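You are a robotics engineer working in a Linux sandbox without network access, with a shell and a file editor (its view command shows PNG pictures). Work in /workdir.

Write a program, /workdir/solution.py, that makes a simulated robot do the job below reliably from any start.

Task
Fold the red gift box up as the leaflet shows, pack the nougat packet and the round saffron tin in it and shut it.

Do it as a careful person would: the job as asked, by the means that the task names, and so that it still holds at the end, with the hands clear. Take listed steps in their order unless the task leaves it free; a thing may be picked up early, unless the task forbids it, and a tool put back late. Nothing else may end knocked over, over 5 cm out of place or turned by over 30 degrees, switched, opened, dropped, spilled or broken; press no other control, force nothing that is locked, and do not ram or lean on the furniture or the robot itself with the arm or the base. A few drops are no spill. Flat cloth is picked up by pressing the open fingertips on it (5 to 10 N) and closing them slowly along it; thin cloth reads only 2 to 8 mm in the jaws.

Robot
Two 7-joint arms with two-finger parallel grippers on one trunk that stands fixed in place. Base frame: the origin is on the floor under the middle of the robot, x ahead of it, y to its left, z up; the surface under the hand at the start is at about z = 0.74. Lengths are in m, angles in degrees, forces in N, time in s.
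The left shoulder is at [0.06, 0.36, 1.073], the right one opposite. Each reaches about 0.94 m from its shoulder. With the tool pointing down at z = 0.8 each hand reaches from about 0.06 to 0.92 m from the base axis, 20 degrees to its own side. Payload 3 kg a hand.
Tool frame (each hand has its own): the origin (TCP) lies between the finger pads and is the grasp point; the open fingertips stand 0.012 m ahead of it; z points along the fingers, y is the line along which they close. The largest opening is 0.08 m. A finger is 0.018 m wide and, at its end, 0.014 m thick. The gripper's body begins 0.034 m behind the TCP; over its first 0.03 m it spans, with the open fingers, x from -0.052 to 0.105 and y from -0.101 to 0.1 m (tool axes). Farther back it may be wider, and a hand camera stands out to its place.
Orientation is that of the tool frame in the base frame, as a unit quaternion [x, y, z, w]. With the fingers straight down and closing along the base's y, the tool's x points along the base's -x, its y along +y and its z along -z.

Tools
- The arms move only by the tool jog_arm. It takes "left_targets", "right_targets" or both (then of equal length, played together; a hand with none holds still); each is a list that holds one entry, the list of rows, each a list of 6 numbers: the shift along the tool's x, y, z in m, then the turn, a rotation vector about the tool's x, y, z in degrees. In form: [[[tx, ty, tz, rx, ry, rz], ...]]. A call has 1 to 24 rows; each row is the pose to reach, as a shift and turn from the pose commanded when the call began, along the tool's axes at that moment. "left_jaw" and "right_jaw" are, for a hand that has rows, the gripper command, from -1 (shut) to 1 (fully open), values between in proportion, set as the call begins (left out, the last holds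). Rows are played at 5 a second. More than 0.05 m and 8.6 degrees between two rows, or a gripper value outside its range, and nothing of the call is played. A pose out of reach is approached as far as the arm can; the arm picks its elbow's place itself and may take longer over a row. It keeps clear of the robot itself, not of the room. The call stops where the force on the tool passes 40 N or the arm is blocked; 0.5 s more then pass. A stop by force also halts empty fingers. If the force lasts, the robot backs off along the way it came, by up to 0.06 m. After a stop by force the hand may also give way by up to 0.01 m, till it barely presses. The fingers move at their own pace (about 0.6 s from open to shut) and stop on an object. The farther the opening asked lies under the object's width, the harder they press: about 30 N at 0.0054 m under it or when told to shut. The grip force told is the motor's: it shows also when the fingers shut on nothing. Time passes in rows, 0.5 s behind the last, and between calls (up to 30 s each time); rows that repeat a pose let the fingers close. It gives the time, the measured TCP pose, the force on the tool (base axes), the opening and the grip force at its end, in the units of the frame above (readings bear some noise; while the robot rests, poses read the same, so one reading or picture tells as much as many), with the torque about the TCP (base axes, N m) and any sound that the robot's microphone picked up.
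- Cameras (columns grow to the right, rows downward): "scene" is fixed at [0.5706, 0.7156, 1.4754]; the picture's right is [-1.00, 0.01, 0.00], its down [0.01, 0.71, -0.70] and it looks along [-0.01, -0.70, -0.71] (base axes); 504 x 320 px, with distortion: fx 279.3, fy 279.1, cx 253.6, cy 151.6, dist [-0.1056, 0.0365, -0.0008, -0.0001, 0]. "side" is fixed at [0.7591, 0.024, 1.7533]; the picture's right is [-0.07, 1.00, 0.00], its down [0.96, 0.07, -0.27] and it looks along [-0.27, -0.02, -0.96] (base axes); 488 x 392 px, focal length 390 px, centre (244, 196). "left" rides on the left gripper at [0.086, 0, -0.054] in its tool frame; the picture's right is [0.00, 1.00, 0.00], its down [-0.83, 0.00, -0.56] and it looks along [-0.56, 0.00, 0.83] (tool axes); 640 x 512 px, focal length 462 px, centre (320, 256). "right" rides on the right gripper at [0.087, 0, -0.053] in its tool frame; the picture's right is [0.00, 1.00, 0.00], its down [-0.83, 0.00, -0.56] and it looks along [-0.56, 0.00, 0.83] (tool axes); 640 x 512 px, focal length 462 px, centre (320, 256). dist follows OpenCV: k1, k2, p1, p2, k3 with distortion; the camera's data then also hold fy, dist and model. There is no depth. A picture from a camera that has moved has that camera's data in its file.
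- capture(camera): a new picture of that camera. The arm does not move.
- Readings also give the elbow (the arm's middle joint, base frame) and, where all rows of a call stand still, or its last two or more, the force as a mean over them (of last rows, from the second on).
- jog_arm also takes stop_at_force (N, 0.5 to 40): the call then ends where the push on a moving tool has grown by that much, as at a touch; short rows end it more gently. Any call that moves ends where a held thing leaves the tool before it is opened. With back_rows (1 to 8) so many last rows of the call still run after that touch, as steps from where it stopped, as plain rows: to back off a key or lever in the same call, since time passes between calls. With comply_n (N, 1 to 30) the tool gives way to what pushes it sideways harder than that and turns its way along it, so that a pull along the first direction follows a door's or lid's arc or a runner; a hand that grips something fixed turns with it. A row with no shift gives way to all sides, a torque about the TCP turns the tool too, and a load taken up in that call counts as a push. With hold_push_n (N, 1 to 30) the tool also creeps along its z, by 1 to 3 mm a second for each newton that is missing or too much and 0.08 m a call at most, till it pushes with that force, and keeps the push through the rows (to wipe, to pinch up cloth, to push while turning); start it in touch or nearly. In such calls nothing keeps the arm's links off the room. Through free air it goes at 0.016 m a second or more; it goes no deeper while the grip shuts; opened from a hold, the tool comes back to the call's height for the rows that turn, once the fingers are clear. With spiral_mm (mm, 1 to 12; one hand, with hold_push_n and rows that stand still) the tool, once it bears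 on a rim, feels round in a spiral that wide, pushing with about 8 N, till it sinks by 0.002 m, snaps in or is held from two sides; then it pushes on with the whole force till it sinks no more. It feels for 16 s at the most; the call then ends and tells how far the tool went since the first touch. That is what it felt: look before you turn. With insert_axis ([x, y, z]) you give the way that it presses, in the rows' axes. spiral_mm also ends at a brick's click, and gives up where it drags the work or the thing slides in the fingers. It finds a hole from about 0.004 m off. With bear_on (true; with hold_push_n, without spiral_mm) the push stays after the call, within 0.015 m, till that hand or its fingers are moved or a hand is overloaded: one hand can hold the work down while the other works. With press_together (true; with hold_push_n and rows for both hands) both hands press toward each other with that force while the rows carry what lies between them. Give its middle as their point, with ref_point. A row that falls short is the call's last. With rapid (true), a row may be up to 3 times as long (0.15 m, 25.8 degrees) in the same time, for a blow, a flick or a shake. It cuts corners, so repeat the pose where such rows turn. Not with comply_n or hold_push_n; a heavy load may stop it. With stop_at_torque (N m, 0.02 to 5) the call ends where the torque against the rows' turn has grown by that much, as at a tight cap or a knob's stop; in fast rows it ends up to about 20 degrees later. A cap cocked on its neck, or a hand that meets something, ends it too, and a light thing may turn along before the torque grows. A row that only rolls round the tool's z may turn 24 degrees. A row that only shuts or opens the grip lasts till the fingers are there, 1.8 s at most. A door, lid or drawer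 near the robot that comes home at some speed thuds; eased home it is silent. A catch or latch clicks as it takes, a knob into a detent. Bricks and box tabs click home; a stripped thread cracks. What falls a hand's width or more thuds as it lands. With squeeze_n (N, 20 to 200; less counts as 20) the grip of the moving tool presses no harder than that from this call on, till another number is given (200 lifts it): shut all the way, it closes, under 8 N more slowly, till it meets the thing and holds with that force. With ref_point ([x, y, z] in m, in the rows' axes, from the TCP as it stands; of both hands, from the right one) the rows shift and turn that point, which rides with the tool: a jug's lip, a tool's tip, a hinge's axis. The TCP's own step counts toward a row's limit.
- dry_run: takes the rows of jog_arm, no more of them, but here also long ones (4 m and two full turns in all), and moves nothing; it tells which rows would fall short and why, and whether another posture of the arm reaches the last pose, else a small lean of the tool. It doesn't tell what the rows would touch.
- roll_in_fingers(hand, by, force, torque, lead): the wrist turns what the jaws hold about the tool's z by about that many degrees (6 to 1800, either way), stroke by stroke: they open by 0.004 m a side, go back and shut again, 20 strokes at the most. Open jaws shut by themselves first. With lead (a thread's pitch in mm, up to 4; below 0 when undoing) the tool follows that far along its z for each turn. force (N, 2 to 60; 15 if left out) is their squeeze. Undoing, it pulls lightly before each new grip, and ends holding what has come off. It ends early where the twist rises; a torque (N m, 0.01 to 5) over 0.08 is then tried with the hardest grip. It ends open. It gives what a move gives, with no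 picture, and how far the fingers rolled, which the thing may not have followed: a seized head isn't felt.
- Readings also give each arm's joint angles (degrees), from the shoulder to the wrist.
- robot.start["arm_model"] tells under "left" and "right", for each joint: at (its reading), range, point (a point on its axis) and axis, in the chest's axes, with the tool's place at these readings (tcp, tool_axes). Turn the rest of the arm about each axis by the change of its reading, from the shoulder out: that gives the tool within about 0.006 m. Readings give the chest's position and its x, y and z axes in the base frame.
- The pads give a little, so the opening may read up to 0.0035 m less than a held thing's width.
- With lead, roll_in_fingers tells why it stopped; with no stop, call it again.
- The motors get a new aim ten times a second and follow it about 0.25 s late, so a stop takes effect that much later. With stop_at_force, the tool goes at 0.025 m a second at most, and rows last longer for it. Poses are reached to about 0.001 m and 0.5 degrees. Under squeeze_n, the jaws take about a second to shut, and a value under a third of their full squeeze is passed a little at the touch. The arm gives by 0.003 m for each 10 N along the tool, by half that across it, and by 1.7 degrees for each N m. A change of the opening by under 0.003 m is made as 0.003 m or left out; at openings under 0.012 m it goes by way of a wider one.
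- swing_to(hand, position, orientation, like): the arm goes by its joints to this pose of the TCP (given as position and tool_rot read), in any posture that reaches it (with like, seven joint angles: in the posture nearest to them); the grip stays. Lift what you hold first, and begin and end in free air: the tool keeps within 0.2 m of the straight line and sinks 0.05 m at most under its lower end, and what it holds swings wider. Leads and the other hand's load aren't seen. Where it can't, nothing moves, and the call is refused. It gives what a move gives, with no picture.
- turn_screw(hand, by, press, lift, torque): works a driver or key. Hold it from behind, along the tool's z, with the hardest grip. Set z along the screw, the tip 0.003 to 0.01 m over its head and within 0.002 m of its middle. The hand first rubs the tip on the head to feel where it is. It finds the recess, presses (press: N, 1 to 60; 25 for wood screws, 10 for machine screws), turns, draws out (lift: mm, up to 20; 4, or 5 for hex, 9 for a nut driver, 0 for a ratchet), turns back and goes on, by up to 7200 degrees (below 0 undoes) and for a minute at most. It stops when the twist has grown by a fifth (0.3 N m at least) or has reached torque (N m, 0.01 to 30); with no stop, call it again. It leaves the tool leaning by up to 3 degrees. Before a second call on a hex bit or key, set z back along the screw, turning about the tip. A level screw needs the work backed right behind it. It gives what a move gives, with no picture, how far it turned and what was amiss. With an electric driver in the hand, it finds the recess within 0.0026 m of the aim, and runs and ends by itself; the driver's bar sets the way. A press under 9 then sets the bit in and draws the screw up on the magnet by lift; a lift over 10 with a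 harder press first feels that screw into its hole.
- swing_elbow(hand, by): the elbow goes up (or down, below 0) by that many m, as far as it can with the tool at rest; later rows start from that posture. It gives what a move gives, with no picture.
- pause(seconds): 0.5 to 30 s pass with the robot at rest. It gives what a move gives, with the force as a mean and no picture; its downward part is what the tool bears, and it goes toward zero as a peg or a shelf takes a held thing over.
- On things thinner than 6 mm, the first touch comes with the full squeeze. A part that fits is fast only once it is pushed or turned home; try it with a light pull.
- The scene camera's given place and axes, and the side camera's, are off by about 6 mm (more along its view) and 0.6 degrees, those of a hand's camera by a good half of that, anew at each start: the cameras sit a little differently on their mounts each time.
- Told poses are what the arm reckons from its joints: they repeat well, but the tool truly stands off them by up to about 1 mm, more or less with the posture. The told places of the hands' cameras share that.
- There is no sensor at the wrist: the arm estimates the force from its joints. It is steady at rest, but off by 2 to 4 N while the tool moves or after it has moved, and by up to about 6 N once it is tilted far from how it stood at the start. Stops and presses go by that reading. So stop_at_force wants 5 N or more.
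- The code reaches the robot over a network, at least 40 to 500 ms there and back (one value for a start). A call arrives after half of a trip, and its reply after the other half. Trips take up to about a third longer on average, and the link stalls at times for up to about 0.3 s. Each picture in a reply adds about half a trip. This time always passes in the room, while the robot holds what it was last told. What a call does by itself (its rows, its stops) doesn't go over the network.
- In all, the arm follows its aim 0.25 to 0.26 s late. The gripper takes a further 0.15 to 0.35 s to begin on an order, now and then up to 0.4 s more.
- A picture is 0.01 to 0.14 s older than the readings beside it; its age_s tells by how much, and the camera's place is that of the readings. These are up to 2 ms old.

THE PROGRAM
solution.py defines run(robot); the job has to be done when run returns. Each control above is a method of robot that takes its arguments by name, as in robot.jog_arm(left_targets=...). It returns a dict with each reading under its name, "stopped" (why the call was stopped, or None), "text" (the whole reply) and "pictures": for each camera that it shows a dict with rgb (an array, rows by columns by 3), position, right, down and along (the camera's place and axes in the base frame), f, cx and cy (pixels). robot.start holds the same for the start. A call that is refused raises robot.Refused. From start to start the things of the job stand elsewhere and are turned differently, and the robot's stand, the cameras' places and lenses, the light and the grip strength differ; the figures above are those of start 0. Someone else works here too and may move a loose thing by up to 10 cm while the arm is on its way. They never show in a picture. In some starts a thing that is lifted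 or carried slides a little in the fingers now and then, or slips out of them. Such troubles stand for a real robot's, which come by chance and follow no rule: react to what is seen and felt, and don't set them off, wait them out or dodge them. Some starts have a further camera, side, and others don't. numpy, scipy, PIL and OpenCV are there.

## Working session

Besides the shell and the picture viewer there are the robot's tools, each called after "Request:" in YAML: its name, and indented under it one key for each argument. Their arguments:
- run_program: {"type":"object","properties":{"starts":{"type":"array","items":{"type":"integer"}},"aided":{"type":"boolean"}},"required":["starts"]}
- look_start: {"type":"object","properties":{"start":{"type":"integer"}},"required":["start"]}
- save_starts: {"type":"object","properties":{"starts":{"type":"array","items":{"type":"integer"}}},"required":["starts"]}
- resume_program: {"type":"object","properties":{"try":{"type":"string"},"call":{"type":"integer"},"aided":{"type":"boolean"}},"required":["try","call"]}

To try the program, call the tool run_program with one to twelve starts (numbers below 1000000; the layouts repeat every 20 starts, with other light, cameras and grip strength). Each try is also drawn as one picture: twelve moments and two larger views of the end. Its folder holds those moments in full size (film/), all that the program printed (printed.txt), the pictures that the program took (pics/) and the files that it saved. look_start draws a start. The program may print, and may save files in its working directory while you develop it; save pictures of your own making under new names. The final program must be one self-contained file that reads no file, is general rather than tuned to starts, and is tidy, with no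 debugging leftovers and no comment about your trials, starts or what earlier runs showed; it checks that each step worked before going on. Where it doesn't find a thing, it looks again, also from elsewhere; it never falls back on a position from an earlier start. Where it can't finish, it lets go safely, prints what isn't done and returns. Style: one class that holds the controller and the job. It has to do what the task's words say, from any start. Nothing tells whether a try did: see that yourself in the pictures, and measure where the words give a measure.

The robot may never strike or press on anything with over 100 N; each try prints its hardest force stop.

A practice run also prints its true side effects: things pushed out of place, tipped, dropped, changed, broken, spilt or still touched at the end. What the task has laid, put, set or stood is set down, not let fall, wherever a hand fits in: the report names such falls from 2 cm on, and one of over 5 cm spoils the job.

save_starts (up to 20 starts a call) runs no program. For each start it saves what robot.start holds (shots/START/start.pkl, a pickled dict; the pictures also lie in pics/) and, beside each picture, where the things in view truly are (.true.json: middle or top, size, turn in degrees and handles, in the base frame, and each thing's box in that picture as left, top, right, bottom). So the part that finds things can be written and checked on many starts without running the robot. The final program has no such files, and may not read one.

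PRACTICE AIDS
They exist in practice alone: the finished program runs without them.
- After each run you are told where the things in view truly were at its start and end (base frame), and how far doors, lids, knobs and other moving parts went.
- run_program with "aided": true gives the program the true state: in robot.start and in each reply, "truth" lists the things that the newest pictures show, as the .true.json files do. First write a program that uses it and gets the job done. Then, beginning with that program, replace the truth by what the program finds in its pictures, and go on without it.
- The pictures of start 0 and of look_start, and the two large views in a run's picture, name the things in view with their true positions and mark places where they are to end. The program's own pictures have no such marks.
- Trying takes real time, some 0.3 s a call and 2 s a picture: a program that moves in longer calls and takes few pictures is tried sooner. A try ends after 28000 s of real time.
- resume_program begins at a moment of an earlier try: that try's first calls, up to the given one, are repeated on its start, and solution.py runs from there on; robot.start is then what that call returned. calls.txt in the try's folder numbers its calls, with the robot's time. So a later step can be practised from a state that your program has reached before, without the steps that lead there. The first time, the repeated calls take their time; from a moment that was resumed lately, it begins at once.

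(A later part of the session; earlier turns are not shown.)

```bash
cd /workdir; sed -n 1,480p job.py
```

```text
"""Folds the red gift box, packs the nougat packet and the saffron tin in it and shuts it.

Lengths are in mm, angles in degrees, heights above the table. The box frame has its origin under
the middle of the box's base, x toward the right side wall and y toward the lid. A side of the box
and the hand that works there share one name, LEFT or RIGHT, which is also the sign of its x.
A place is (x, y, yaw) in the base frame, a pose is (position, rotation matrix) in the base frame.
"""
import re
from collections import namedtuple
from contextlib import suppress
from functools import partial

import cv2
import numpy as np
from scipy.ndimage import binary_opening, map_coordinates
from scipy.optimize import least_squares
from scipy.spatial.transform import Rotation

LEFT, RIGHT = -1, 1
NAME = {LEFT: "left", RIGHT: "right"}
TABLE = np.array([0, 0, 740])
DOWN = (0, 0, -1)
SHOULDER = {LEFT: (60, 360), RIGHT: (60, -360)}

TIP = 12            # fingertips ahead of the TCP
THICK = 14          # a fingertip along the closing line
HALF_FINGER = 10.5  # half a fingertip across it

# Places where both arms reach the box well, and a posture for each arm to start folding from.
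FOR_LONG_WALLS = (450, 238, -38)
FOR_EARS = (555, 275, -85)
FOR_RIGHT_WALL = (500, 315, -78)
FOR_PACKING = (490, 210, -90)
OFF_THE_GIFTS = (435, 298, -90)
POSTURE = {LEFT: (93, -63, -85, 136, -65, 76, 90), RIGHT: (28, 25, 20, 110, -15, 46, -85)}

# The gift board lies to the right of this y. The leaflet is looked for on this grid of the table.
RIGHT_LIMIT = 70
AHEAD, ACROSS = np.arange(600, 801, 5), np.arange(40, 600, 5)
# The outermost points of an upright hand, and of the hands at work on the long walls and the ears.
AROUND_HAND = np.array([(108, 0, 50), (-108, 0, 50), (0, 108, 46), (0, -108, 46)])
AROUND_LONG_WALLS = ((286, 22, 8), (15, 406, 54))
AROUND_EARS = ((286, 22, 8), (215, 162, 50), (180, 162, 50), (-180, 162, 50))

# The flat blank: right half of its outline, anticlockwise from the front wall's notch.
CARD = 2
HALF_OUTLINE = ((0, -106.5), (11, -118), (84.5, -118), (111, -115), (135.5, -101), (135.5, -58),
                (149.5, -57), (149.5, -54), (213.8, -51.5), (213.8, 51.5), (149.5, 54), (149.5, 57),
                (135.5, 58), (135.5, 101), (111, 115), (84.5, 116.5), (80.5, 120), (91.5, 123.5),
                (103.5, 131), (115, 142.5), (132, 167), (132, 204.5), (78.5, 224), (73.8, 231),
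                (73.8, 264.5), (67.5, 279.5), (53, 285))
OUTLINE = np.array(HALF_OUTLINE + tuple((-x, y) for x, y in HALF_OUTLINE[:0:-1]))
# A strip along the foot of the finished box, at its front and right.
FOOT = np.array([(-87, -57), (87, -57), (87, 57), (67, 57), (67, -37), (-87, -37)])
# Pairs of inner corners of the blank, as spots for the left and the right fingertips.
CAGES = (((-146.5, 72), (146.5, -72)), ((-85, 242), (146.5, -73)), ((-146.5, -72), (146.5, 72)),
         ((-146.5, -73), (85, 242)), ((-126, 129), (126, 129)))
CAGES += tuple(cage[::-1] for cage in CAGES)


class Trouble(Exception):
    """A step did not go as it should."""


class Stopped(Trouble):
    """A hand has met something that stopped it."""


class Slipped(Trouble):
    """What was carried has left the fingers."""


def cos_sin(angle):
    return np.cos(np.radians(angle)), np.sin(np.radians(angle))


def turned(axis, angle):
    return Rotation.from_rotvec(np.multiply(axis, angle), degrees=True).as_matrix()


def about_x(angle):
    return turned((1, 0, 0), angle)


def about_y(angle):
    return turned((0, 1, 0), angle)


def about_z(angle):
    return turned((0, 0, 1), angle)


def wrapped(angle):
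    return (angle + 180) % 360 - 180


def fingers_down(camera, lean=0, roll=0):
    """Hand with its camera toward an azimuth, its body leaning toward the camera's side."""
    return about_z(camera) @ np.diag([1.0, -1, -1]) @ about_y(-lean) @ about_x(roll)


def mirrored(side, camera, lean=0):
    """fingers_down as given for the right side, or its mirror image on the left."""
    return fingers_down(camera if side == RIGHT else 180 - camera, lean)


def to_base(place, points):
    return np.asarray(points, float) @ about_z(place[2]).T + (place[0], place[1], 0)


def to_frame(place, points):
    return (np.asarray(points, float) - (place[0], place[1], 0)) @ about_z(place[2])


def at_height(points, z):
    points = np.asarray(points, float)
    return np.concatenate([points, np.full(points.shape[:-1] + (1,), float(z))], axis=-1)


def grid(xs, ys, zs):
    """Points at all combinations of these coordinates, each a number or a sequence."""
    return np.stack(np.meshgrid(xs, ys, zs, indexing="ij"), axis=-1).astype(float)


def edge_samples(polygon):
    """Rows (x, y, normal x, normal y) along the sides of an anticlockwise polygon."""
    samples = []
    for a, b in zip(polygon, np.roll(polygon, -1, axis=0)):
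        length = np.linalg.norm(b - a)
        along = (b - a) / length
        samples += [(*(a + s * along), along[1], -along[0]) for s in np.arange(7, length - 6, 4)]
    return np.array(samples)


# Edges that stand out against the mat: of the blank but for its white tabs, of its side panels
# alone, and of the foot of the finished box at its front and right.
BLANK_EDGES = np.array([e for e in edge_samples(OUTLINE) if abs(e[0]) < 213 or abs(e[1]) < 16])
PANEL_EDGES = BLANK_EDGES[np.abs(BLANK_EDGES[:, 0]) > 150]
FOOT_EDGES = np.array([e for e in edge_samples(FOOT) if e[2] > e[3]])


def nougat_print(along, across):
    """1 on the green strips of the packet's top, -1 on the white label between them."""
    return (np.abs(along) < 42) * ((np.abs(np.abs(across) - 21.7) < 2.8) * 1 - (np.abs(across) < 18))


def tin_print(along, across):
    """-1 on the gold ring of the tin's lid, 1 on the red on both sides of it."""
    off = np.abs(np.hypot(along, across) - 21.1)
    return (np.abs(off - 2.1) < 0.6) * 1 - (off < 0.6)


# A gift is known by the print on its top. The hand takes it off_middle toward the front wall and
# lets it go over its slot in the box, as low as the gripper's body can get between the walls.
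Gift = namedtuple("Gift", "name width height tint pattern contrast yaws off_middle slot roll tips_z")
NOUGAT = Gift("nougat packet", 50, 20, "greenness", nougat_print, 0.1, range(90, 270, 3),
              10, (-31, 5), 6, 16)
TIN = Gift("saffron tin", 51, 18, "redness", tin_print, 0.22, (180,),
           0, (29, -3), -3, 25.5)
BOARD = 9


class GiftBoxJob:
    """The controller of both arms and the job that they do."""

    def __init__(self, robot):
        self.robot = robot
        self.reading = robot.start
        self.aim = {hand: self.measured(hand) for hand in NAME}
        self.mount_error = {}
        self.box = None
        self.leaflet = None
        self.on_panel = None
        self.clicks = 0

    # ---- Moving ----

    def measured(self, hand):
        position = np.array(self.reading[NAME[hand] + "_position"]) * 1000 - TABLE
        return position, Rotation.from_quat(self.reading[NAME[hand] + "_tool_rot"]).as_matrix()

    def force(self, hand):
        """Force on a hand along the box's axes."""
        return np.array(self.reading[NAME[hand] + "_force"]) @ about_z(self.box[2])

    def opening(self, hand):
        return self.reading[NAME[hand] + "_grip_width"] * 1000

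    def pose(self, point, rotation, tool_point=(0, 0, TIP), frame=None):
        """Pose that puts a point of the tool at a point of the box frame, or of another frame."""
        frame = self.box if frame is None else frame
        position = np.array(point, float) - rotation @ np.array(tool_point, float)
        return to_base(frame, position), about_z(frame[2]) @ rotation

    def touching(self, point, rotation, toward):
        """Pose that puts the edge of the shut fingertips that leads along toward at a point."""
        lead = np.clip(6 * rotation.T @ toward, -1, 1)
        return self.pose(point, rotation, (HALF_FINGER * lead[0], THICK * lead[1], TIP))

    def shifted(self, hand, shift):
        """The hand's present aim, shifted along the box's axes."""
        position, rotation = self.aim[hand]
        return position + about_z(self.box[2]) @ shift, rotation

    def rows_through(self, ways, step, turn):
        """Cuts each hand's way into as many rows as the longest needs."""
        rows = {hand: [] for hand in ways}
        starts = {hand: self.aim[hand] for hand in ways}
        for goals in zip(*ways.values()):
            goals = dict(zip(ways, goals))
            shifts = {h: goals[h][0] - starts[h][0] for h in ways}
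            spins = {h: Rotation.from_matrix(starts[h][1].T @ goals[h][1]).as_rotvec(degrees=True)
                     for h in ways}
            size = max(max(np.linalg.norm(shifts[h]) / step, np.linalg.norm(spins[h]) / turn)
                       for h in ways)
            count = max(1, int(np.ceil(size - 1e-6)))
            for share in np.arange(1, count + 1) / count:
                for h in ways:
                    rows[h].append((starts[h][0] + share * shifts[h],
                                    starts[h][1] @ turned(spins[h], share)))
            starts = goals
        return rows

    def order(self, control, busy, **arguments):
        """Runs a control of the robot and tells why it stopped, if it did.

        A stop takes the pressure off a hand that was holding the box, so that hand presses again.
        """
        self.reading = control(**arguments)
        self.clicks += self.reading["text"].count("click")
        stop = self.reading["stopped"]
        if stop:
            meant, self.aim = self.aim, {hand: self.measured(hand) for hand in NAME}
            for idle in NAME.keys() - busy:
                if np.linalg.norm(meant[idle][0] - self.aim[idle][0]) > 1.5:
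                    self.go(idle, meant[idle], step=1.5, jolts=0)
        return stop

    def move(self, ways, step=40, turn=8, jaw=None, carrying=False, jolts=1, **options):
        """Takes hands through their poses; step and turn are the most that one row may cover.

        Card that slides between the jaws or snaps past a finger stops a call too. The move goes on
        after the first, unless something is carried, and after the second so many jolts.
        """
        rows = self.rows_through(ways, step, turn)
        while any(rows.values()):
            call = dict(options)
            for hand, poses in rows.items():
                position, rotation = self.aim[hand]
                call[NAME[hand] + "_targets"] = [[
                    ((p - position) @ rotation / 1000).tolist()
                    + Rotation.from_matrix(rotation.T @ r).as_rotvec(degrees=True).tolist()
                    for p, r in poses[:24]]]
                if jaw is not None:
                    call[NAME[hand] + "_jaw"] = float(np.clip(jaw / 40 - 1, -1, 1))
            stop = self.order(self.robot.jog_arm, rows.keys(), **call)
            if not stop:
                self.aim.update({hand: poses[:24][-1] for hand, poses in rows.items()})
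                rows = {hand: poses[24:] for hand, poses in rows.items()}
                if "out of reach" in self.reading["text"]:
                    raise Trouble("a pose is out of reach")
                continue
            row = re.search(r"row (\d+)", stop)
            played = int(row.group(1)) if row else 1
            if "left the tool" in stop:
                if carrying:
                    raise Slipped(stop)
            elif jolts and not carrying and "stop_at_force" not in options:
                jolts, played = jolts - 1, played - 1
            else:
                raise Stopped(stop)
            rows = self.rows_through({hand: poses[played:] for hand, poses in rows.items()}, step, turn)

    def go(self, hand, *poses, **options):
        self.move({hand: poses}, **options)

    def set_jaw(self, hand, jaw, rows=3, **options):
        self.go(hand, *[self.aim[hand]] * rows, jaw=jaw, **options)

    def wait(self, seconds):
        self.order(self.robot.pause, (), seconds=seconds)

    def swing(self, hand, pose, posture=None):
        """Goes to a pose by the joints, which also makes it the pose that later rows start from."""
        like = list(posture or self.reading[NAME[hand] + "_joint angles"])
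        for _ in range(2):
            stop = self.order(self.robot.swing_to, {hand}, hand=NAME[hand], like=like,
                              position=((pose[0] + TABLE) / 1000).tolist(),
                              orientation=Rotation.from_matrix(pose[1]).as_quat().tolist())
            if not stop:
                self.aim[hand] = pose
                return
        raise Stopped(stop)

    def set_elbow(self, hand):
        """Brings the elbow to the height at which the wrist has room for the folds."""
        for _ in range(2):
            rise = float((1.21 if hand == LEFT else 1.25) - self.reading[NAME[hand] + "_elbow"][2])
            if abs(rise) < 0.015 or not self.order(self.robot.swing_elbow, {hand}, hand=NAME[hand], by=rise):
                return

    def press(self, hand, pose_at, newtons):
        """Lowers a hand from just above a surface till it bears on it with about that force."""
        free, depth = self.force(hand)[2], 4
        for _ in range(5):
            self.go(hand, pose_at(-depth), step=1.5)
            missing = newtons - (self.force(hand)[2] - free)
            if missing < 2.5:
                return
            depth += min(6, missing / 2.3)
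        raise Trouble("nothing to press on")

    def feel_mat(self, hand, pose):
        """Touches the mat from just above a pose on it; returns how far above that pose it is free."""
        with suppress(Stopped):
            self.go(hand, (pose[0] - (0, 0, 1.5), pose[1]), step=1.2, jolts=0)
        return self.measured(hand)[0][2] - pose[0][2] + 0.3

    def rise(self, hand, z, **options):
        """Takes a hand straight up to at least this height."""
        position, rotation = self.aim[hand]
        self.go(hand, (at_height(position[:2], max(z, position[2])), rotation), step=25, **options)

    def insist(self, hand, act, worked, complaint):
        """Has a hand do something till the check after it says that it has worked."""
        for _ in range(3):
            try:
                act()
            except Stopped:
                self.rise(hand, 120)
            if worked():
                return
        raise Trouble(complaint)

    # ---- Seeing ----

    @staticmethod
    def as_view(camera, picture):
        """A picture with its camera's data, and where it shows red card and green mat."""
        rgb = cv2.GaussianBlur(picture["rgb"].astype(np.float32), (0, 0), 0.8) + 8
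        red, green, blue = np.log(rgb).transpose(2, 0, 1)
        mat = (red - green < -0.03) & (green - (red + blue) / 2 > 0.07)
        return dict(picture, camera=camera, smooth=rgb, card=red - green > 0.42, mat=mat,
                    redness=red - green, greenness=np.maximum(green - np.maximum(red, blue), 0),
                    position=np.array(picture["position"]) * 1000 - TABLE,
                    axes=np.array([picture["right"], picture["down"], picture["along"]]).T)

    def look(self, *cameras):
        """Views of the given hands or fixed cameras, taken once the arms have come to rest."""
        self.wait(0.7)
        views = []
        for camera in cameras:
            name = NAME.get(camera, camera)
            picture = self.robot.capture(camera=name)["pictures"][name]
            views.append(self.as_view(name, picture))
        return views

    def optics(self, view, errors=None):
        """The camera's place and axes, put right by what is known of its mount's error."""
        error = (self.mount_error if errors is None else errors).get(view["camera"], np.zeros(6))
        return view["position"] + view["axes"] @ error[:3], view["axes"] @ turned(error[3:], 1)

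    def project(self, view, points):
        """Pixels of points in the base frame; far outside the picture where out of view."""
        position, axes = self.optics(view)
        x, y, depth = np.moveaxis((points - position) @ axes, -1, 0)
        x, y = x / np.maximum(depth, 1e-3), y / np.maximum(depth, 1e-3)
        r2 = np.minimum(x * x + y * y, 2)
        k1, k2 = view.get("dist", (0, 0))[:2]
        scale = 1 + k1 * r2 + k2 * r2 * r2
        return np.stack([view["cx"] + view["f"] * x * scale,
                         view["cy"] + view.get("fy", view["f"]) * y * scale], axis=-1)

    def on_plane(self, view, pixels, z, errors=None):
        """Points at height z that a hand's camera shows at these pixels."""
        position, axes = self.optics(view, errors)
        rays = at_height((pixels - (view["cx"], view["cy"])) / view["f"], 1) @ axes.T
        return position + rays * (z - position[2]) / rays[..., 2:]

    def sample(self, view, image, points, outside=0.0):
        column, row = np.moveaxis(self.project(view, points) - 0.5, -1, 0)
        return map_coordinates(image.astype(np.float32), [row, column], order=1, cval=outside)

    def search(self, views, outline, border, yaws):
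        """How well card fills an outline on the table with mat along its border, and where best."""
        def cells(points, yaw):
            return (to_base((reach, reach, yaw), at_height(points, 0))[:, :2] / cell).round().astype(np.int32)

        cell, reach = 5, 320
        xs, ys = np.arange(0, 1100, cell), np.arange(-600, 900, cell)
        table = at_height(np.stack(np.meshgrid(xs, ys), axis=-1), CARD)
        evidence = np.clip(sum(self.sample(v, v["card"] * 1.0 - v["mat"], table) for v in views), -1, 1)
        best = (-np.inf, None)
        for yaw in yaws:
            shape = np.zeros((2 * reach // cell + 1,) * 2, np.float32)
            cv2.polylines(shape, [cells(border, yaw)], False, -1, 9)
            cv2.fillPoly(shape, [cells(outline, yaw)], 1)
            score = cv2.matchTemplate(evidence, shape, cv2.TM_CCORR) / np.abs(shape).sum()
            row, column = np.unravel_index(score.argmax(), score.shape)
            if score.max() > best[0]:
                best = (score.max(), (xs[column] + reach, ys[row] + reach, yaw))
        return best

    def find_edges(self, view, points, normals, z, reach):
        """Pixels where card gives way to mat, within reach of the expected edge points."""
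        offsets = np.linspace(-reach, reach, 33)
        lines = to_base(self.box, at_height(points[:, None] + normals[:, None] * offsets[:, None], z))
        card, mat = (self.sample(view, view[kind], lines) for kind in ("card", "mat"))
        pixels = np.linalg.norm(np.diff(self.project(view, lines[:, [0, -1]]), axis=1)[:, 0], axis=1)
        unclear = (1 - card - mat).mean(axis=1)
        clear = (card[:, :3].min(axis=1) > 0.9) & (mat[:, -3:].min(axis=1) > 0.9) \
            & (unclear * pixels < 4 + pixels / reach)
        redness = self.sample(view, view["smooth"][..., 0] - view["smooth"][..., 1], lines[clear])
        inner, outer = redness[:, :3].mean(axis=1), redness[:, -3:].mean(axis=1)
        share = (redness > (inner + outer)[:, None] / 2).mean(axis=1)
        edges = points[clear] + normals[clear] * (2 * share[:, None] - 1) * reach
        return clear, self.project(view, to_base(self.box, at_height(edges, z)))

    def fit_box(self, views, edges, z=CARD, reaches=(14, 7, 4), calibrate=False):
        """Moves the box's place onto the edges in view; returns how many edge points agree.

        With calibrate, the views of one camera from several sides also give its mount's error.
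        """
        points, normals = edges[:, :2], edges[:, 2:]
        cameras = sorted({view["camera"] for view in views}) if calibrate else []
        spread = np.tile([2.5, 2.5, 2.5, 0.3, 0.3, 0.3], len(cameras))
        before = np.array(self.box, float)

        def errors_of(unknowns):
            return dict(self.mount_error, **dict(zip(cameras, unknowns[3:].reshape(-1, 6))))

        def misfit(unknowns, found):
            gaps = [((to_frame(unknowns[:3], self.on_plane(view, pixels, z, errors_of(unknowns)))
                      [:, :2] - points[clear]) * normals[clear]).sum(axis=1)
                    for view, (clear, pixels) in zip(views, found)]
            return np.concatenate([(unknowns[:3] - before) / 20, unknowns[3:] / spread] + gaps)

        unknowns = np.concatenate([before] + [self.mount_error.get(c, np.zeros(6)) for c in cameras])
        for reach in reaches:
            found = [self.find_edges(view, points, normals, z, reach) for view in views]
            fit = least_squares(misfit, unknowns, args=(found,), loss="soft_l1", f_scale=1.0)
            unknowns = fit.x
            self.box, self.mount_error = tuple(unknowns[:3]), errors_of(unknowns)
        return int((np.abs(fit.fun[len(unknowns):]) < (1.5 if self.mount_error else 4)).sum())

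    def refit(self, edges=PANEL_EDGES, shifts=((0, 0, 0),)):
        """Corrects the box's place by what the hands see, if that is enough; returns their views.

        The fit starts from each of these shifts of the place; a later one has to be clearly better.
        """
        known, views = self.box, self.look(LEFT, RIGHT)
        needed, best = 15, known
        for shift in shifts:
            self.box = (*to_base(known, shift)[:2], known[2])
            agreeing = self.fit_box(views, edges, reaches=(12, 6, 3))
            if agreeing >= needed:
                needed, best = agreeing + 3, self.box
        self.box = best
        return dict(zip(NAME, views))

    def shows(self, view, points):
        """How much of card, and of mat, a picture shows at each of these points of the box frame."""
        return [self.sample(view, view[kind], to_base(self.box, points)) for kind in ("card", "mat")]

    def bare(self, hand, points):
        """Whether a hand sees the mat, not card, at these points of the box frame."""
        card, mat = self.shows(*self.look(hand), points)
        return mat.mean() > 2 * card.mean()

    def spot(self, view, gift, middle, reach, floors):
        """Contrast and place of a gift's print near a point, as it lies at one of these heights.

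        The contrast is that of the print's weaker half, so that a lone edge does not pass for it.
        """
        def match(tint, pattern):
            weights = pattern / np.where(pattern > 0, (pattern > 0).sum(), (pattern < 0).sum())
            return cv2.matchTemplate(tint, weights.astype(np.float32), cv2.TM_CCORR)

        cell = 0.7
        steps = np.arange(-reach - 50, reach + 50, cell)
```

```bash
cd /workdir; sed -n 480,940p job.py
```

```text
        steps = np.arange(-reach - 50, reach + 50, cell)
        plane = np.stack(np.meshgrid(middle[0] + steps, middle[1] + steps), axis=-1)
        patch = at_height(np.stack(np.meshgrid(*[np.arange(-70, 71) * cell] * 2), axis=-1), 0)
        found = []
        for floor in floors:
            tint = self.sample(view, view[gift.tint], at_height(plane, floor + gift.height))
            for yaw in gift.yaws:
                along, across, _ = np.moveaxis(patch @ about_z(yaw), -1, 0)
                pattern = gift.pattern(along, across)
                one, other = (match(tint, pattern * half) for half in (across > 0, across < 0))
                row, column = peak = np.unravel_index((one + other).argmax(), one.shape)
                found.append((one[peak] + other[peak], min(one[peak], other[peak]),
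                              (*plane[row + 70, column + 70], yaw)))
        return max(found)[1:]

    # ---- Bringing the flat blank to where both arms reach it ----

    def hover(self, goals):
        """Takes upright hands to poses in free air, turning each the way its wrist allows."""
        def azimuth(rotation):
            return (np.degrees(np.arctan2(rotation[1, 0], rotation[0, 0])) - 45) % 360 + 45

        self.move({hand: [((self.aim[hand][0] + position) / 2,
                           fingers_down((azimuth(self.aim[hand][1]) + azimuth(rotation)) / 2)),
                          (position, rotation)]
                   for hand, (position, rotation) in goals.items()}, jaw=0)

    def locate_blank(self):
        """Finds the flat blank, looking again from above where the first pictures are not enough."""
        for ahead, apart in ((None, None), (480, 220), (400, 380), (600, 300)):
            if ahead:
                self.hover({hand: (np.array([ahead, 60 - hand * apart, 340.0]),
                                   fingers_down(180 + 45 * hand)) for hand in NAME})
            views = self.look(LEFT, RIGHT, "scene")
            match, self.box = self.search(views, OUTLINE, [*OUTLINE, OUTLINE[0]], range(-180, 180, 3))
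            if match > 0.45 and self.fit_box(views[:2], BLANK_EDGES) > 40:
                return
        raise Trouble("the flat box is not to be seen")

    def locate_leaflet(self):
        """Notes for each y of ACROSS the x at which something other than the blank covers the mat."""
        self.hover({hand: (np.array([500, 280 - hand * 140, 340.0]), fingers_down(180)) for hand in NAME})
        table = grid(AHEAD, ACROSS, 0)[:, :, 0]
        mat = sum(self.sample(view, view["mat"], table) for view in self.look(LEFT, RIGHT))
        covered = (mat < 0.5).astype(np.uint8)
        blank = (to_base(self.box, at_height(OUTLINE, 0)) - table[0, 0])[:, 1::-1] / 5
        cv2.fillPoly(covered, [blank.round().astype(np.int32)], 0)
        covered = binary_opening(covered, np.ones((4, 4)))
        foot = np.where(covered.any(axis=0), AHEAD[covered.argmax(axis=0)] - 12, AHEAD[-1])
        self.leaflet = (foot + np.abs(ACROSS - ACROSS[:, None])).min(axis=1)

    def room(self, place, points):
        """How far in front of the leaflet's sloping face these points of a frame are, at the least."""
        x, y, z = to_base(place, points).T
        return (np.interp(y, ACROSS, self.leaflet) + 0.7 * z - x).min()

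    def clear_of_leaflet(self, place, points):
        return place[0] - np.clip(15 - self.room(place, points), 0, 40), place[1], place[2]

    def confirm_blank(self):
        known = np.array(self.box)
        if self.fit_box(self.look(LEFT, RIGHT), BLANK_EDGES) < 20 or np.abs(self.box - known).max() > 8:
            raise Trouble("the flat box is no longer where it was")

    def route(self):
        """Places that lead the blank to FOR_LONG_WALLS, clear of the leaflet and the board."""
        def excess(place):
            return np.array([max(0, 25 - self.room(place, corners)),
                             min(0, to_base(place, corners)[:, 1].min() - RIGHT_LIMIT), 0])

        start, corners = np.array(self.box), at_height(OUTLINE, 0)
        way = self.clear_of_leaflet(FOR_LONG_WALLS, AROUND_LONG_WALLS) - start
        way[2] = wrapped(way[2])
        count = int(max(np.hypot(*way[:2]) / 8, abs(way[2]) / 3)) + 1
        places = []
        for share in np.linspace(0, 1, count + 1):
            place = start + share * way
            allowed = np.abs(excess(start)) * max(0, 1 - 1.5 * share)
            places.append(place - excess(place) + np.clip(excess(place), -allowed, allowed))
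        return places

    def strain(self, cage, place):
        """By how many mm the hands at a cage would be outside easy reach or too near the leaflet."""
        spots = at_height(cage, 0)
        left, right = to_base(place, spots)[:, :2]
        slant = np.degrees(np.arctan2(abs(left[0] - right[0]), left[1] - right[1]))
        reach = np.linalg.norm(left - SHOULDER[LEFT]), np.linalg.norm(right - SHOULDER[RIGHT])
        room = min(self.room(place, spot + AROUND_HAND) for spot in spots)
        return max(360 - min(reach), max(reach) - 770, 350 - min(left[0], right[0]), 3 * (slant - 50),
                   8 * (15 - room))

    def plan_drag(self):
        """The cage that takes the blank farthest along its route, and that part of the route.

        The part is long enough to take up the play of the blank between the fingertips.
        """
        places = self.route()
        strains = np.array([[self.strain(cage, place) for place in places] for cage in CAGES])
        limit = max(0, strains.min(axis=0).max() + 10, strains[:, :4].max(axis=1).min())
        lengths = np.cumprod(strains <= limit, axis=1).sum(axis=1)
        best = max(range(len(CAGES)), key=lambda i: (lengths[i], -strains[i, :lengths[i] or 1].max()))
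        return CAGES[best], places[:lengths[best]]

    def drag_blank(self):
        """Sets a fingertip into two opposite corners of the blank and slides it between them."""
        cage, places = self.plan_drag()
        middle_yaw = places[len(places) // 2][2]
        turns = {hand: fingers_down(0 if abs(wrapped(middle_yaw - 235 - 25 * hand)) < 90 else 180)
                 for hand in NAME}
        low = dict.fromkeys(NAME, 0.0)

        def spots(*stations):
            ways = {hand: [] for hand in NAME}
            for hand, spot, other in zip(NAME, np.array(cage), np.array(cage[::-1])):
                for gap, z, frame in stations:
                    point = at_height(spot + gap * np.sign(spot - other), z + low[hand])
                    ways[hand].append(self.pose(point, turns[hand], frame=frame))
            return ways

        self.hover({hand: way[0] for hand, way in spots((8, 140, None)).items()})
        with suppress(Trouble):
            for height in (40, 6):
                self.confirm_blank()
                self.move(spots((8, height, None)), step=20, jolts=0)
            for first in range(0, len(places), 9):
                for hand, (pose,) in spots((1 if first else 8, 0, None)).items():
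                    low[hand] += self.feel_mat(hand, pose)
                self.move(spots((1 if first else 8, 0, None)))
                stretch = places[first:first + 9]
                self.move(spots(*[(1, 0, place) for place in stretch]), step=4.5, turn=5, jolts=2)
                self.box = tuple(stretch[-1])
        self.move({hand: [self.shifted(hand, (0, 0, z)) for z in (5, 160)] for hand in NAME}, jaw=0)

    def survey_blank(self):
        """Looks at the blank from three sides with each hand, for its place and the cameras'."""
        x, y = np.clip(self.box[:2], (420, 0), (570, 300))
        views = []
        for swivel in (-60, 0, 60):
            self.hover({LEFT: (np.array([x + 10, y + 135, 180]), fingers_down(160 + swivel)),
                        RIGHT: (np.array([x + 10, y - 135, 180]), fingers_down(260 - swivel))})
            views += self.look(LEFT, RIGHT)
        return self.fit_box(views, BLANK_EDGES, reaches=(14, 10, 7, 4), calibrate=True) > 300

    def fetch_blank(self):
        for attempt in range(10):
            self.mount_error = {}
            self.locate_blank()
            self.locate_leaflet()
            if self.survey_blank():
                off = self.box - self.route()[-1]
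                if np.hypot(*off[:2]) < 15 + 2 * attempt and abs(off[2]) < 5 + attempt / 2:
                    return
                self.drag_blank()
        raise Trouble("the flat box does not come to where both hands reach it")

    def pin_blank(self):
        """Takes up the posture for folding, with the left hand holding the base down."""
        self.swing(LEFT, self.pose((0, 60, 200), fingers_down(90, 20)), POSTURE[LEFT])
        self.swing(RIGHT, self.pose((27, -140, 200), fingers_down(0)), POSTURE[RIGHT])
        self.hold_base()
        self.go(RIGHT, self.pose((27, -138, 150), fingers_down(0)), jaw=0)
        self.confirm_blank()

    # ---- Holding and sliding the box ----

    def hold_base(self):
        """The left hand presses on the base, out of the front wall's way."""
        rotation = fingers_down(90, 24)

        def over(z):
            return self.touching((0, 46, z), rotation, DOWN)

        self.go(LEFT, self.pose((0, 45, 110), rotation), over(8), jaw=60)
        self.press(LEFT, over, 21)

    def hold_panel(self, hand):
        """A hand presses on the flat side panel of its side."""
        rotation = mirrored(hand, 0, 22)

        def over(z):
            return self.touching((hand * 178, 0, z), rotation, DOWN)

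        self.go(hand, self.pose((hand * 190, -10, 110), rotation), over(8), jaw=76)
        self.press(hand, over, 22)
        self.on_panel = hand

    def hold_rim(self, hand):
        """A hand presses on the top of its side wall, leaning out of the wing's way."""
        rotation = mirrored(hand, 0, 55)

        def over(z):
            return self.touching((hand * x, -30, 63.5 + z), rotation, DOWN)

        self.go(hand, self.pose((hand * 140, -30, 130), rotation), jaw=30)
        for x in (83, 86, 80):
            self.go(hand, over(10))
            self.press(hand, over, 18)
            if self.measured(hand)[0][2] > over(-3.5)[0][2]:
                return
        raise Trouble("the hand finds no hold on a side wall")

    def stop_pressing(self, hand):
        self.go(hand, *[self.shifted(hand, (hand * x, 0, z))
                        for x, z in ((0, 11), (0, 11), (25, 18), (30, 115))])

    def at_front_wall(self, hand, y=-57, z=50, x=45, frame=None):
        return self.pose((hand * x, y, z), mirrored(hand, 0, 22), (0, 0, 0), frame)

    def holds_card(self, hand):
        return 0.9 < self.opening(hand) < 4.5

    def pinch_front(self, hand):
        """A hand takes the front wall between its fingers, which also sets that wall upright."""
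        self.go(hand, self.at_front_wall(hand, -70, 130, 170), self.at_front_wall(hand, -66, 100),
                self.at_front_wall(hand, -64, 50), jaw=40)
        self.go(hand, *[self.at_front_wall(hand)] * 2, jaw=16, step=3)
        self.set_jaw(hand, 8, rows=2)
        self.set_jaw(hand, 0, squeeze_n=30)
        self.go(hand, self.at_front_wall(hand, z=48), step=1)
        if not self.holds_card(hand):
            raise Trouble("the front wall is not between the fingers")

    def release_front(self, hand):
        self.go(hand, *[self.at_front_wall(hand)] * 4, self.at_front_wall(hand, -60, 100),
                self.at_front_wall(hand, -70, 130, 170), jaw=28)

    def slide(self, goal, grip):
        """The left hand, posed by grip in each frame, slides the box; the right keeps beside it."""
        start = np.array(self.box)
        places = [start + share * (goal - start) for share in np.linspace(0, 1, 9)[1:]]
        beside, rotation = to_frame(start, self.aim[RIGHT][0]), about_z(-start[2]) @ self.aim[RIGHT][1]
        self.move({LEFT: [grip(place) for place in places],
                   RIGHT: [self.pose(beside, rotation, (0, 0, 0), place) for place in places]},
                  step=10, turn=4)
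        self.box = goal

    def slide_by_front(self, goal):
        self.slide(goal, lambda place: self.at_front_wall(LEFT, frame=place))
        self.go(LEFT, self.at_front_wall(LEFT, z=48))

    # ---- Front and back wall, ears ----

    def feel_edge(self, hand, finger, outward, expected):
        """Slides a fingertip over the mat to a flap's edge; returns its distance and the mat's z."""
        self.go(hand, finger(expected + 12, 5))
        low = self.feel_mat(hand, finger(expected + 12, 0))
        self.go(hand, finger(expected + 12, low), finger(expected + 7, low), step=2)
        free = self.force(hand) @ outward
        for distance in np.arange(expected + 6, expected - 8, -1):
            self.go(hand, finger(distance, low))
            push = self.force(hand) @ outward - free
            if push > 4.5:
                return distance + push / 3, low
        return expected, low

    def lift_edge(self, hand, rotation, hinge, outward, length, top=90, lean=0):
        """Raises a flat flap by its free edge, with the back of a finger.

        A first push on the edge bends the crease a little; the second gets well under the edge.
        """
        hinge, outward = at_height(hinge, 0), at_height(outward, 0)
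        axis = np.cross((0, 0, 1), outward)
        back = -np.sign(rotation[:, 1] @ outward)

        def finger(distance, z, up=0, tilt=0):
            return self.pose(hinge + distance * outward + (0, 0, z), turned(axis, tilt - 1.5) @ rotation,
                             (0, back * (THICK + 0.26 * up), TIP - up))

        def bitten(angle):
            c, s = cos_sin(angle)
            return finger((radius + np.interp(angle, (25, 50), (0, 1.5))) * c, 1.5 + radius * s, 6,
                          np.interp(angle, (25, 65), (0, lean)))

        for overlap in (3.5, 5, 2.5, 6.5, 4):
            felt, low = self.feel_edge(hand, finger, outward, length)
            hinge += (felt - length) * outward
            radius = length - overlap
            arc = [cos_sin(angle) for angle in (0, 2, 5, 9, 14, 20, 26, 32) + (38,) * 13]
            with suppress(Stopped):
                self.go(hand, finger(radius + 0.5, low),
                        *[finger(radius * c, low + radius * s) for c, s in arc], jolts=0)
                self.go(hand, finger(length + 6, low + radius * 0.55), finger(length + 8, low + 4),
                        finger(length + 7, low + 0.5), step=8)
                radius = length - 2.5
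                self.go(hand, finger(length + 2, low + 0.5),
                        bitten(np.degrees(np.arcsin((low + 5) / radius))), step=2)
                self.go(hand, *[bitten(a) for a in (9, 13, 19, 26, 33, *range(40, top + 1, 10))], step=12)
                beneath = grid(range(30, 49, 6), range(-36, 37, 12), 0) @ np.array([outward, axis, DOWN])
                if self.bare(hand, hinge * np.abs(outward) + beneath):
                    return
            self.go(hand, finger(length + 12, 65))
        raise Trouble("a flap does not come up from the table")

    def fold_front_wall(self):
        """Raises the front wall and creases it far over, so that it springs back to upright."""
        def pushing(angle, radius=44, swivel=1, rise=0):
            c, s = cos_sin(angle)
            rotation = about_x(15) @ fingers_down(-90 * swivel)
            return self.touching((27, -57 - radius * c, 1 + radius * s + rise), rotation, (0, 1, 0))

        self.lift_edge(RIGHT, fingers_down(0), (27, -56), (0, -1), 60, top=70, lean=12)
        self.go(RIGHT, *[pushing(68, 49, share) for share in np.linspace(0, 1, 10)],
                *[pushing(angle) for angle in range(80, 151, 10)])
        self.wait(9)
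        self.go(RIGHT, *[pushing(angle) for angle in (130, 110, 90)], pushing(70, 50),
                pushing(60, 70), pushing(60, 70, rise=50))

    def raise_back_wall(self):
        """Takes the tuck flap and leads the lid over the box, which draws the back wall up."""
        rotation = fingers_down(180)

        def tips(y, z):
            return self.pose((-15, y, z), rotation)

        def leading(wall, lid):
            (c1, s1), (c2, s2) = cos_sin(wall), cos_sin(wall + lid)
            taut = np.interp(wall, (0, 40), (110, 112.5))
            return self.pose((-15, 56 + 62 * c1 + taut * c2, 1 + 62 * s1 + taut * s2),
                             about_x(np.clip(wall - 120, 0, 20)) @ rotation, (0, 0, TIP + 26))

        def sight(limit):
            self.go(LEFT, tips(303, 100), jaw=0)
            self.refit(BLANK_EDGES[(BLANK_EDGES[:, 1] > -55) & (BLANK_EDGES[:, 1] < limit)])

        def take_tuck():
            sight(290)
            self.lift_edge(LEFT, rotation, (-15, 228), (0, 1), 53)
            self.go(LEFT, tips(275, 40), tips(298, 30), tips(298, 62), step=12)
            sight(224)
            self.go(LEFT, tips(262, 62), tips(262, 28), tips(250, 28), tips(238, 30), tips(226, 30),
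                    jaw=34, step=10)
            self.set_jaw(LEFT, 0, rows=4, squeeze_n=20)

        self.go(LEFT, self.pose((0, 50, 60), fingers_down(90, 20)), tips(303, 100), jaw=0)
        self.set_elbow(LEFT)
        self.hold_panel(RIGHT)
        self.insist(LEFT, take_tuck, partial(self.holds_card, LEFT),
                    "the tuck flap is not between the fingers")
        self.go(LEFT, *[leading(0, lid) for lid in (5, 15, 25)],
                *[leading(wall, 20) for wall in (*range(10, 131, 10), *[135] * 8, *range(130, 69, -10))],
                step=25)
        self.go(LEFT, *[self.aim[LEFT]] * 3, self.shifted(LEFT, (0, 0, 65)), jaw=40)

    def crease_back_wall(self):
        """Pushes the back wall far over from behind, so that it springs back to upright."""
        def pushing(angle, gap=0, rise=0):
            c, s = cos_sin(angle)
            rotation = fingers_down(90, np.interp(angle, (80, 125), (38, 15)))
            return self.touching((10, 57 + 54 * c + gap, 1 + 54 * s + rise), rotation, (0, -1, 0))

        self.go(LEFT, self.pose((0, 190, 260), fingers_down(135, 10)), pushing(75, 100, 120),
                pushing(75, 60), pushing(75, 15), jaw=30)
        self.go(LEFT, *[pushing(angle) for angle in (*range(80, 141, 10), 151)], step=10)
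        self.wait(9)
        self.go(LEFT, *[pushing(angle) for angle in range(140, 79, -10)], pushing(75, 60),
                pushing(75, 100, 120), self.pose((0, 190, 270), fingers_down(135, 10)))
        if not self.bare(LEFT, grid(range(-40, 41, 10), range(110, 171, 10), 0)):
            raise Trouble("the back wall does not stay up")
        self.go(LEFT, self.pose((-30, -100, 270), fingers_down(180)))

    def slide_open_box(self, goal):
        """The left hand slides the box by its front wall, between two holds of the right hand."""
        def tips(y, z, frame=None):
            return self.pose((-30, y, z), fingers_down(180), frame=frame)

        self.set_elbow(LEFT)
        self.go(LEFT, tips(-100, 90), tips(-64, 90), tips(-62, 40), jaw=40)
        self.go(LEFT, tips(-57, 40), step=3)
        self.set_jaw(LEFT, 0, rows=4, squeeze_n=20)
        if not self.holds_card(LEFT):
            raise Trouble("the front wall is not between the fingers")
        self.stop_pressing(RIGHT)
        self.slide(goal, lambda place: tips(-57, 40.5, place))
        self.hold_panel(RIGHT)
        self.go(LEFT, *[tips(-57, 40)] * 3, tips(-77, 42), tips(-95, 42), tips(-85, 50),
                tips(-80, 100), jaw=40)

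    def steady_for_ears(self, holder):
        """Sees to it that the box lies where the ears are within reach, pressed down by this hand."""
        def take_over(hand):
            if hand != self.on_panel:
                self.stop_pressing(-hand)
                self.set_elbow(hand)
                self.hold_panel(hand)

        goal = self.clear_of_leaflet(FOR_EARS, AROUND_EARS)
        if np.hypot(*np.subtract(self.box, goal)[:2]) > 10:
            take_over(RIGHT)
            self.slide_open_box(goal)
        take_over(holder)

    def fold_front_ear(self, hand):
        def pushing(angle, gap=0, rise=0):
            slant = np.interp(angle, (55, 105), (1, 0))
            z = np.interp(angle, (0, 30, 60), (17, 18, 22)) + rise
            radius, off = np.interp(angle, (90, 135), (39, 41)), 1 + gap
            c, s = cos_sin(angle)
            return self.pose((hand * (83.5 + radius * c + off * s), -60 + radius * s - off * c, z),
                             fingers_down(-90, 9 * slant, -15 * slant * hand),
                             (-HALF_FINGER * np.clip((90 - angle) / 15, -1, 1), hand * THICK, TIP))

        self.set_elbow(hand)
        self.go(hand, pushing(0, 32, 80), jaw=0)
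        self.refit()
        self.go(hand, pushing(0, 32), pushing(0, 14))
        self.go(hand, *[pushing(angle) for angle in range(0, 166, 15)], step=10)
        self.wait(4)
        self.go(hand, *[pushing(angle) for angle in (150, 135, 120, *range(110, 69, -5))],
                pushing(70, 5, 80), step=15)

    def fold_back_ear(self, hand):
        """The inner face of the rear finger hooks the ear from behind, below the lid's wing."""
        def hooking(angle, out=0, gap=0, rise=0):
            c, s = cos_sin(angle)
            radius, off = np.interp(angle, (0, 30, 90, 110), (45, 42, 42, 38)) + out, 1 + gap
            rotation = mirrored(hand, -min(angle, 90), np.interp(angle, (10, 30, 70), (38, 28, 12)))
            return self.pose((hand * (83.5 + radius * c + off * s), 59.5 - radius * s + off * c,
                              np.interp(angle, (10, 30), (32, 28)) + rise), rotation,
                             (-9 * np.clip((angle - 90) / 20, 0, 1), -hand * 25, TIP))

        self.set_elbow(hand)
        self.go(hand, self.pose((hand * 190, -50, 95), mirrored(hand, 0, 15)), hooking(0, 45, 26, 40),
                hooking(0, 35, 26), hooking(0, 0, 26), hooking(0, 0, 12), jaw=50)
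        self.go(hand, *[hooking(angle) for angle in (*range(0, 151, 15), 160)], step=10)
        self.wait(5)
        self.go(hand, *[hooking(angle) for angle in (140, 120, 110, *range(100, 69, -5))],
                hooking(70, 3, 5, 72), step=12)

    def ear_stands(self, hand, end):
        """Whether an ear's pale cut edge runs along the side of the base, from its front or back end."""
        self.go(hand, self.pose((hand * 150, -70, 110), fingers_down(-90)), jaw=0)
        across = grid(hand * np.arange(66, 94, 0.5), end * np.arange(32, 47, 2), 55)
        views = self.refit(shifts=grid((0, -15, 15, -30, 30, -45, 45), (0, -15, 15), 0).reshape(-1, 3))
        card, mat = self.shows(views[hand], across)
        return (1 - card - mat).max(axis=0).mean() > 0.6

    def straighten_walls(self):
        """Pushes the front and the back wall upright again, as the ears have levered them out."""
        def tips(y, z, face=1):
            return self.pose((-40, y, z), fingers_down(-90), (-HALF_FINGER * face, 0, TIP))

        self.set_elbow(LEFT)
        self.go(LEFT, self.pose((-150, -70, 110), fingers_down(-90)), jaw=0)
        self.refit()
        self.go(LEFT, tips(-105, 100), tips(-105, 38))
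        self.go(LEFT, tips(-91, 38), tips(-59, 38), step=6)
        self.go(LEFT, tips(-72, 38), step=1.5)
        self.go(LEFT, tips(-90, 100), tips(-70, 260), tips(185, 260, -1), tips(185, 180, -1))
        self.go(LEFT, tips(130, 185, -1), tips(100, 195, -1), tips(30, 195, -1), step=12)
        self.go(LEFT, tips(90, 195, -1), step=5)
        self.go(LEFT, tips(100, 260, -1), self.pose((-230, -20, 260), fingers_down(-90)),
                self.pose((-230, -20, 130), fingers_down(-90)))

    # ---- Side walls ----

    def click_tabs(self, hand):
        """Presses on a doubled side wall with the palm till it clicks, or gives way under the palm.

        The jaws draw the tabs over their slots while little load is on them, and let the inner
        half slide down once it bears the whole push.
        """
```

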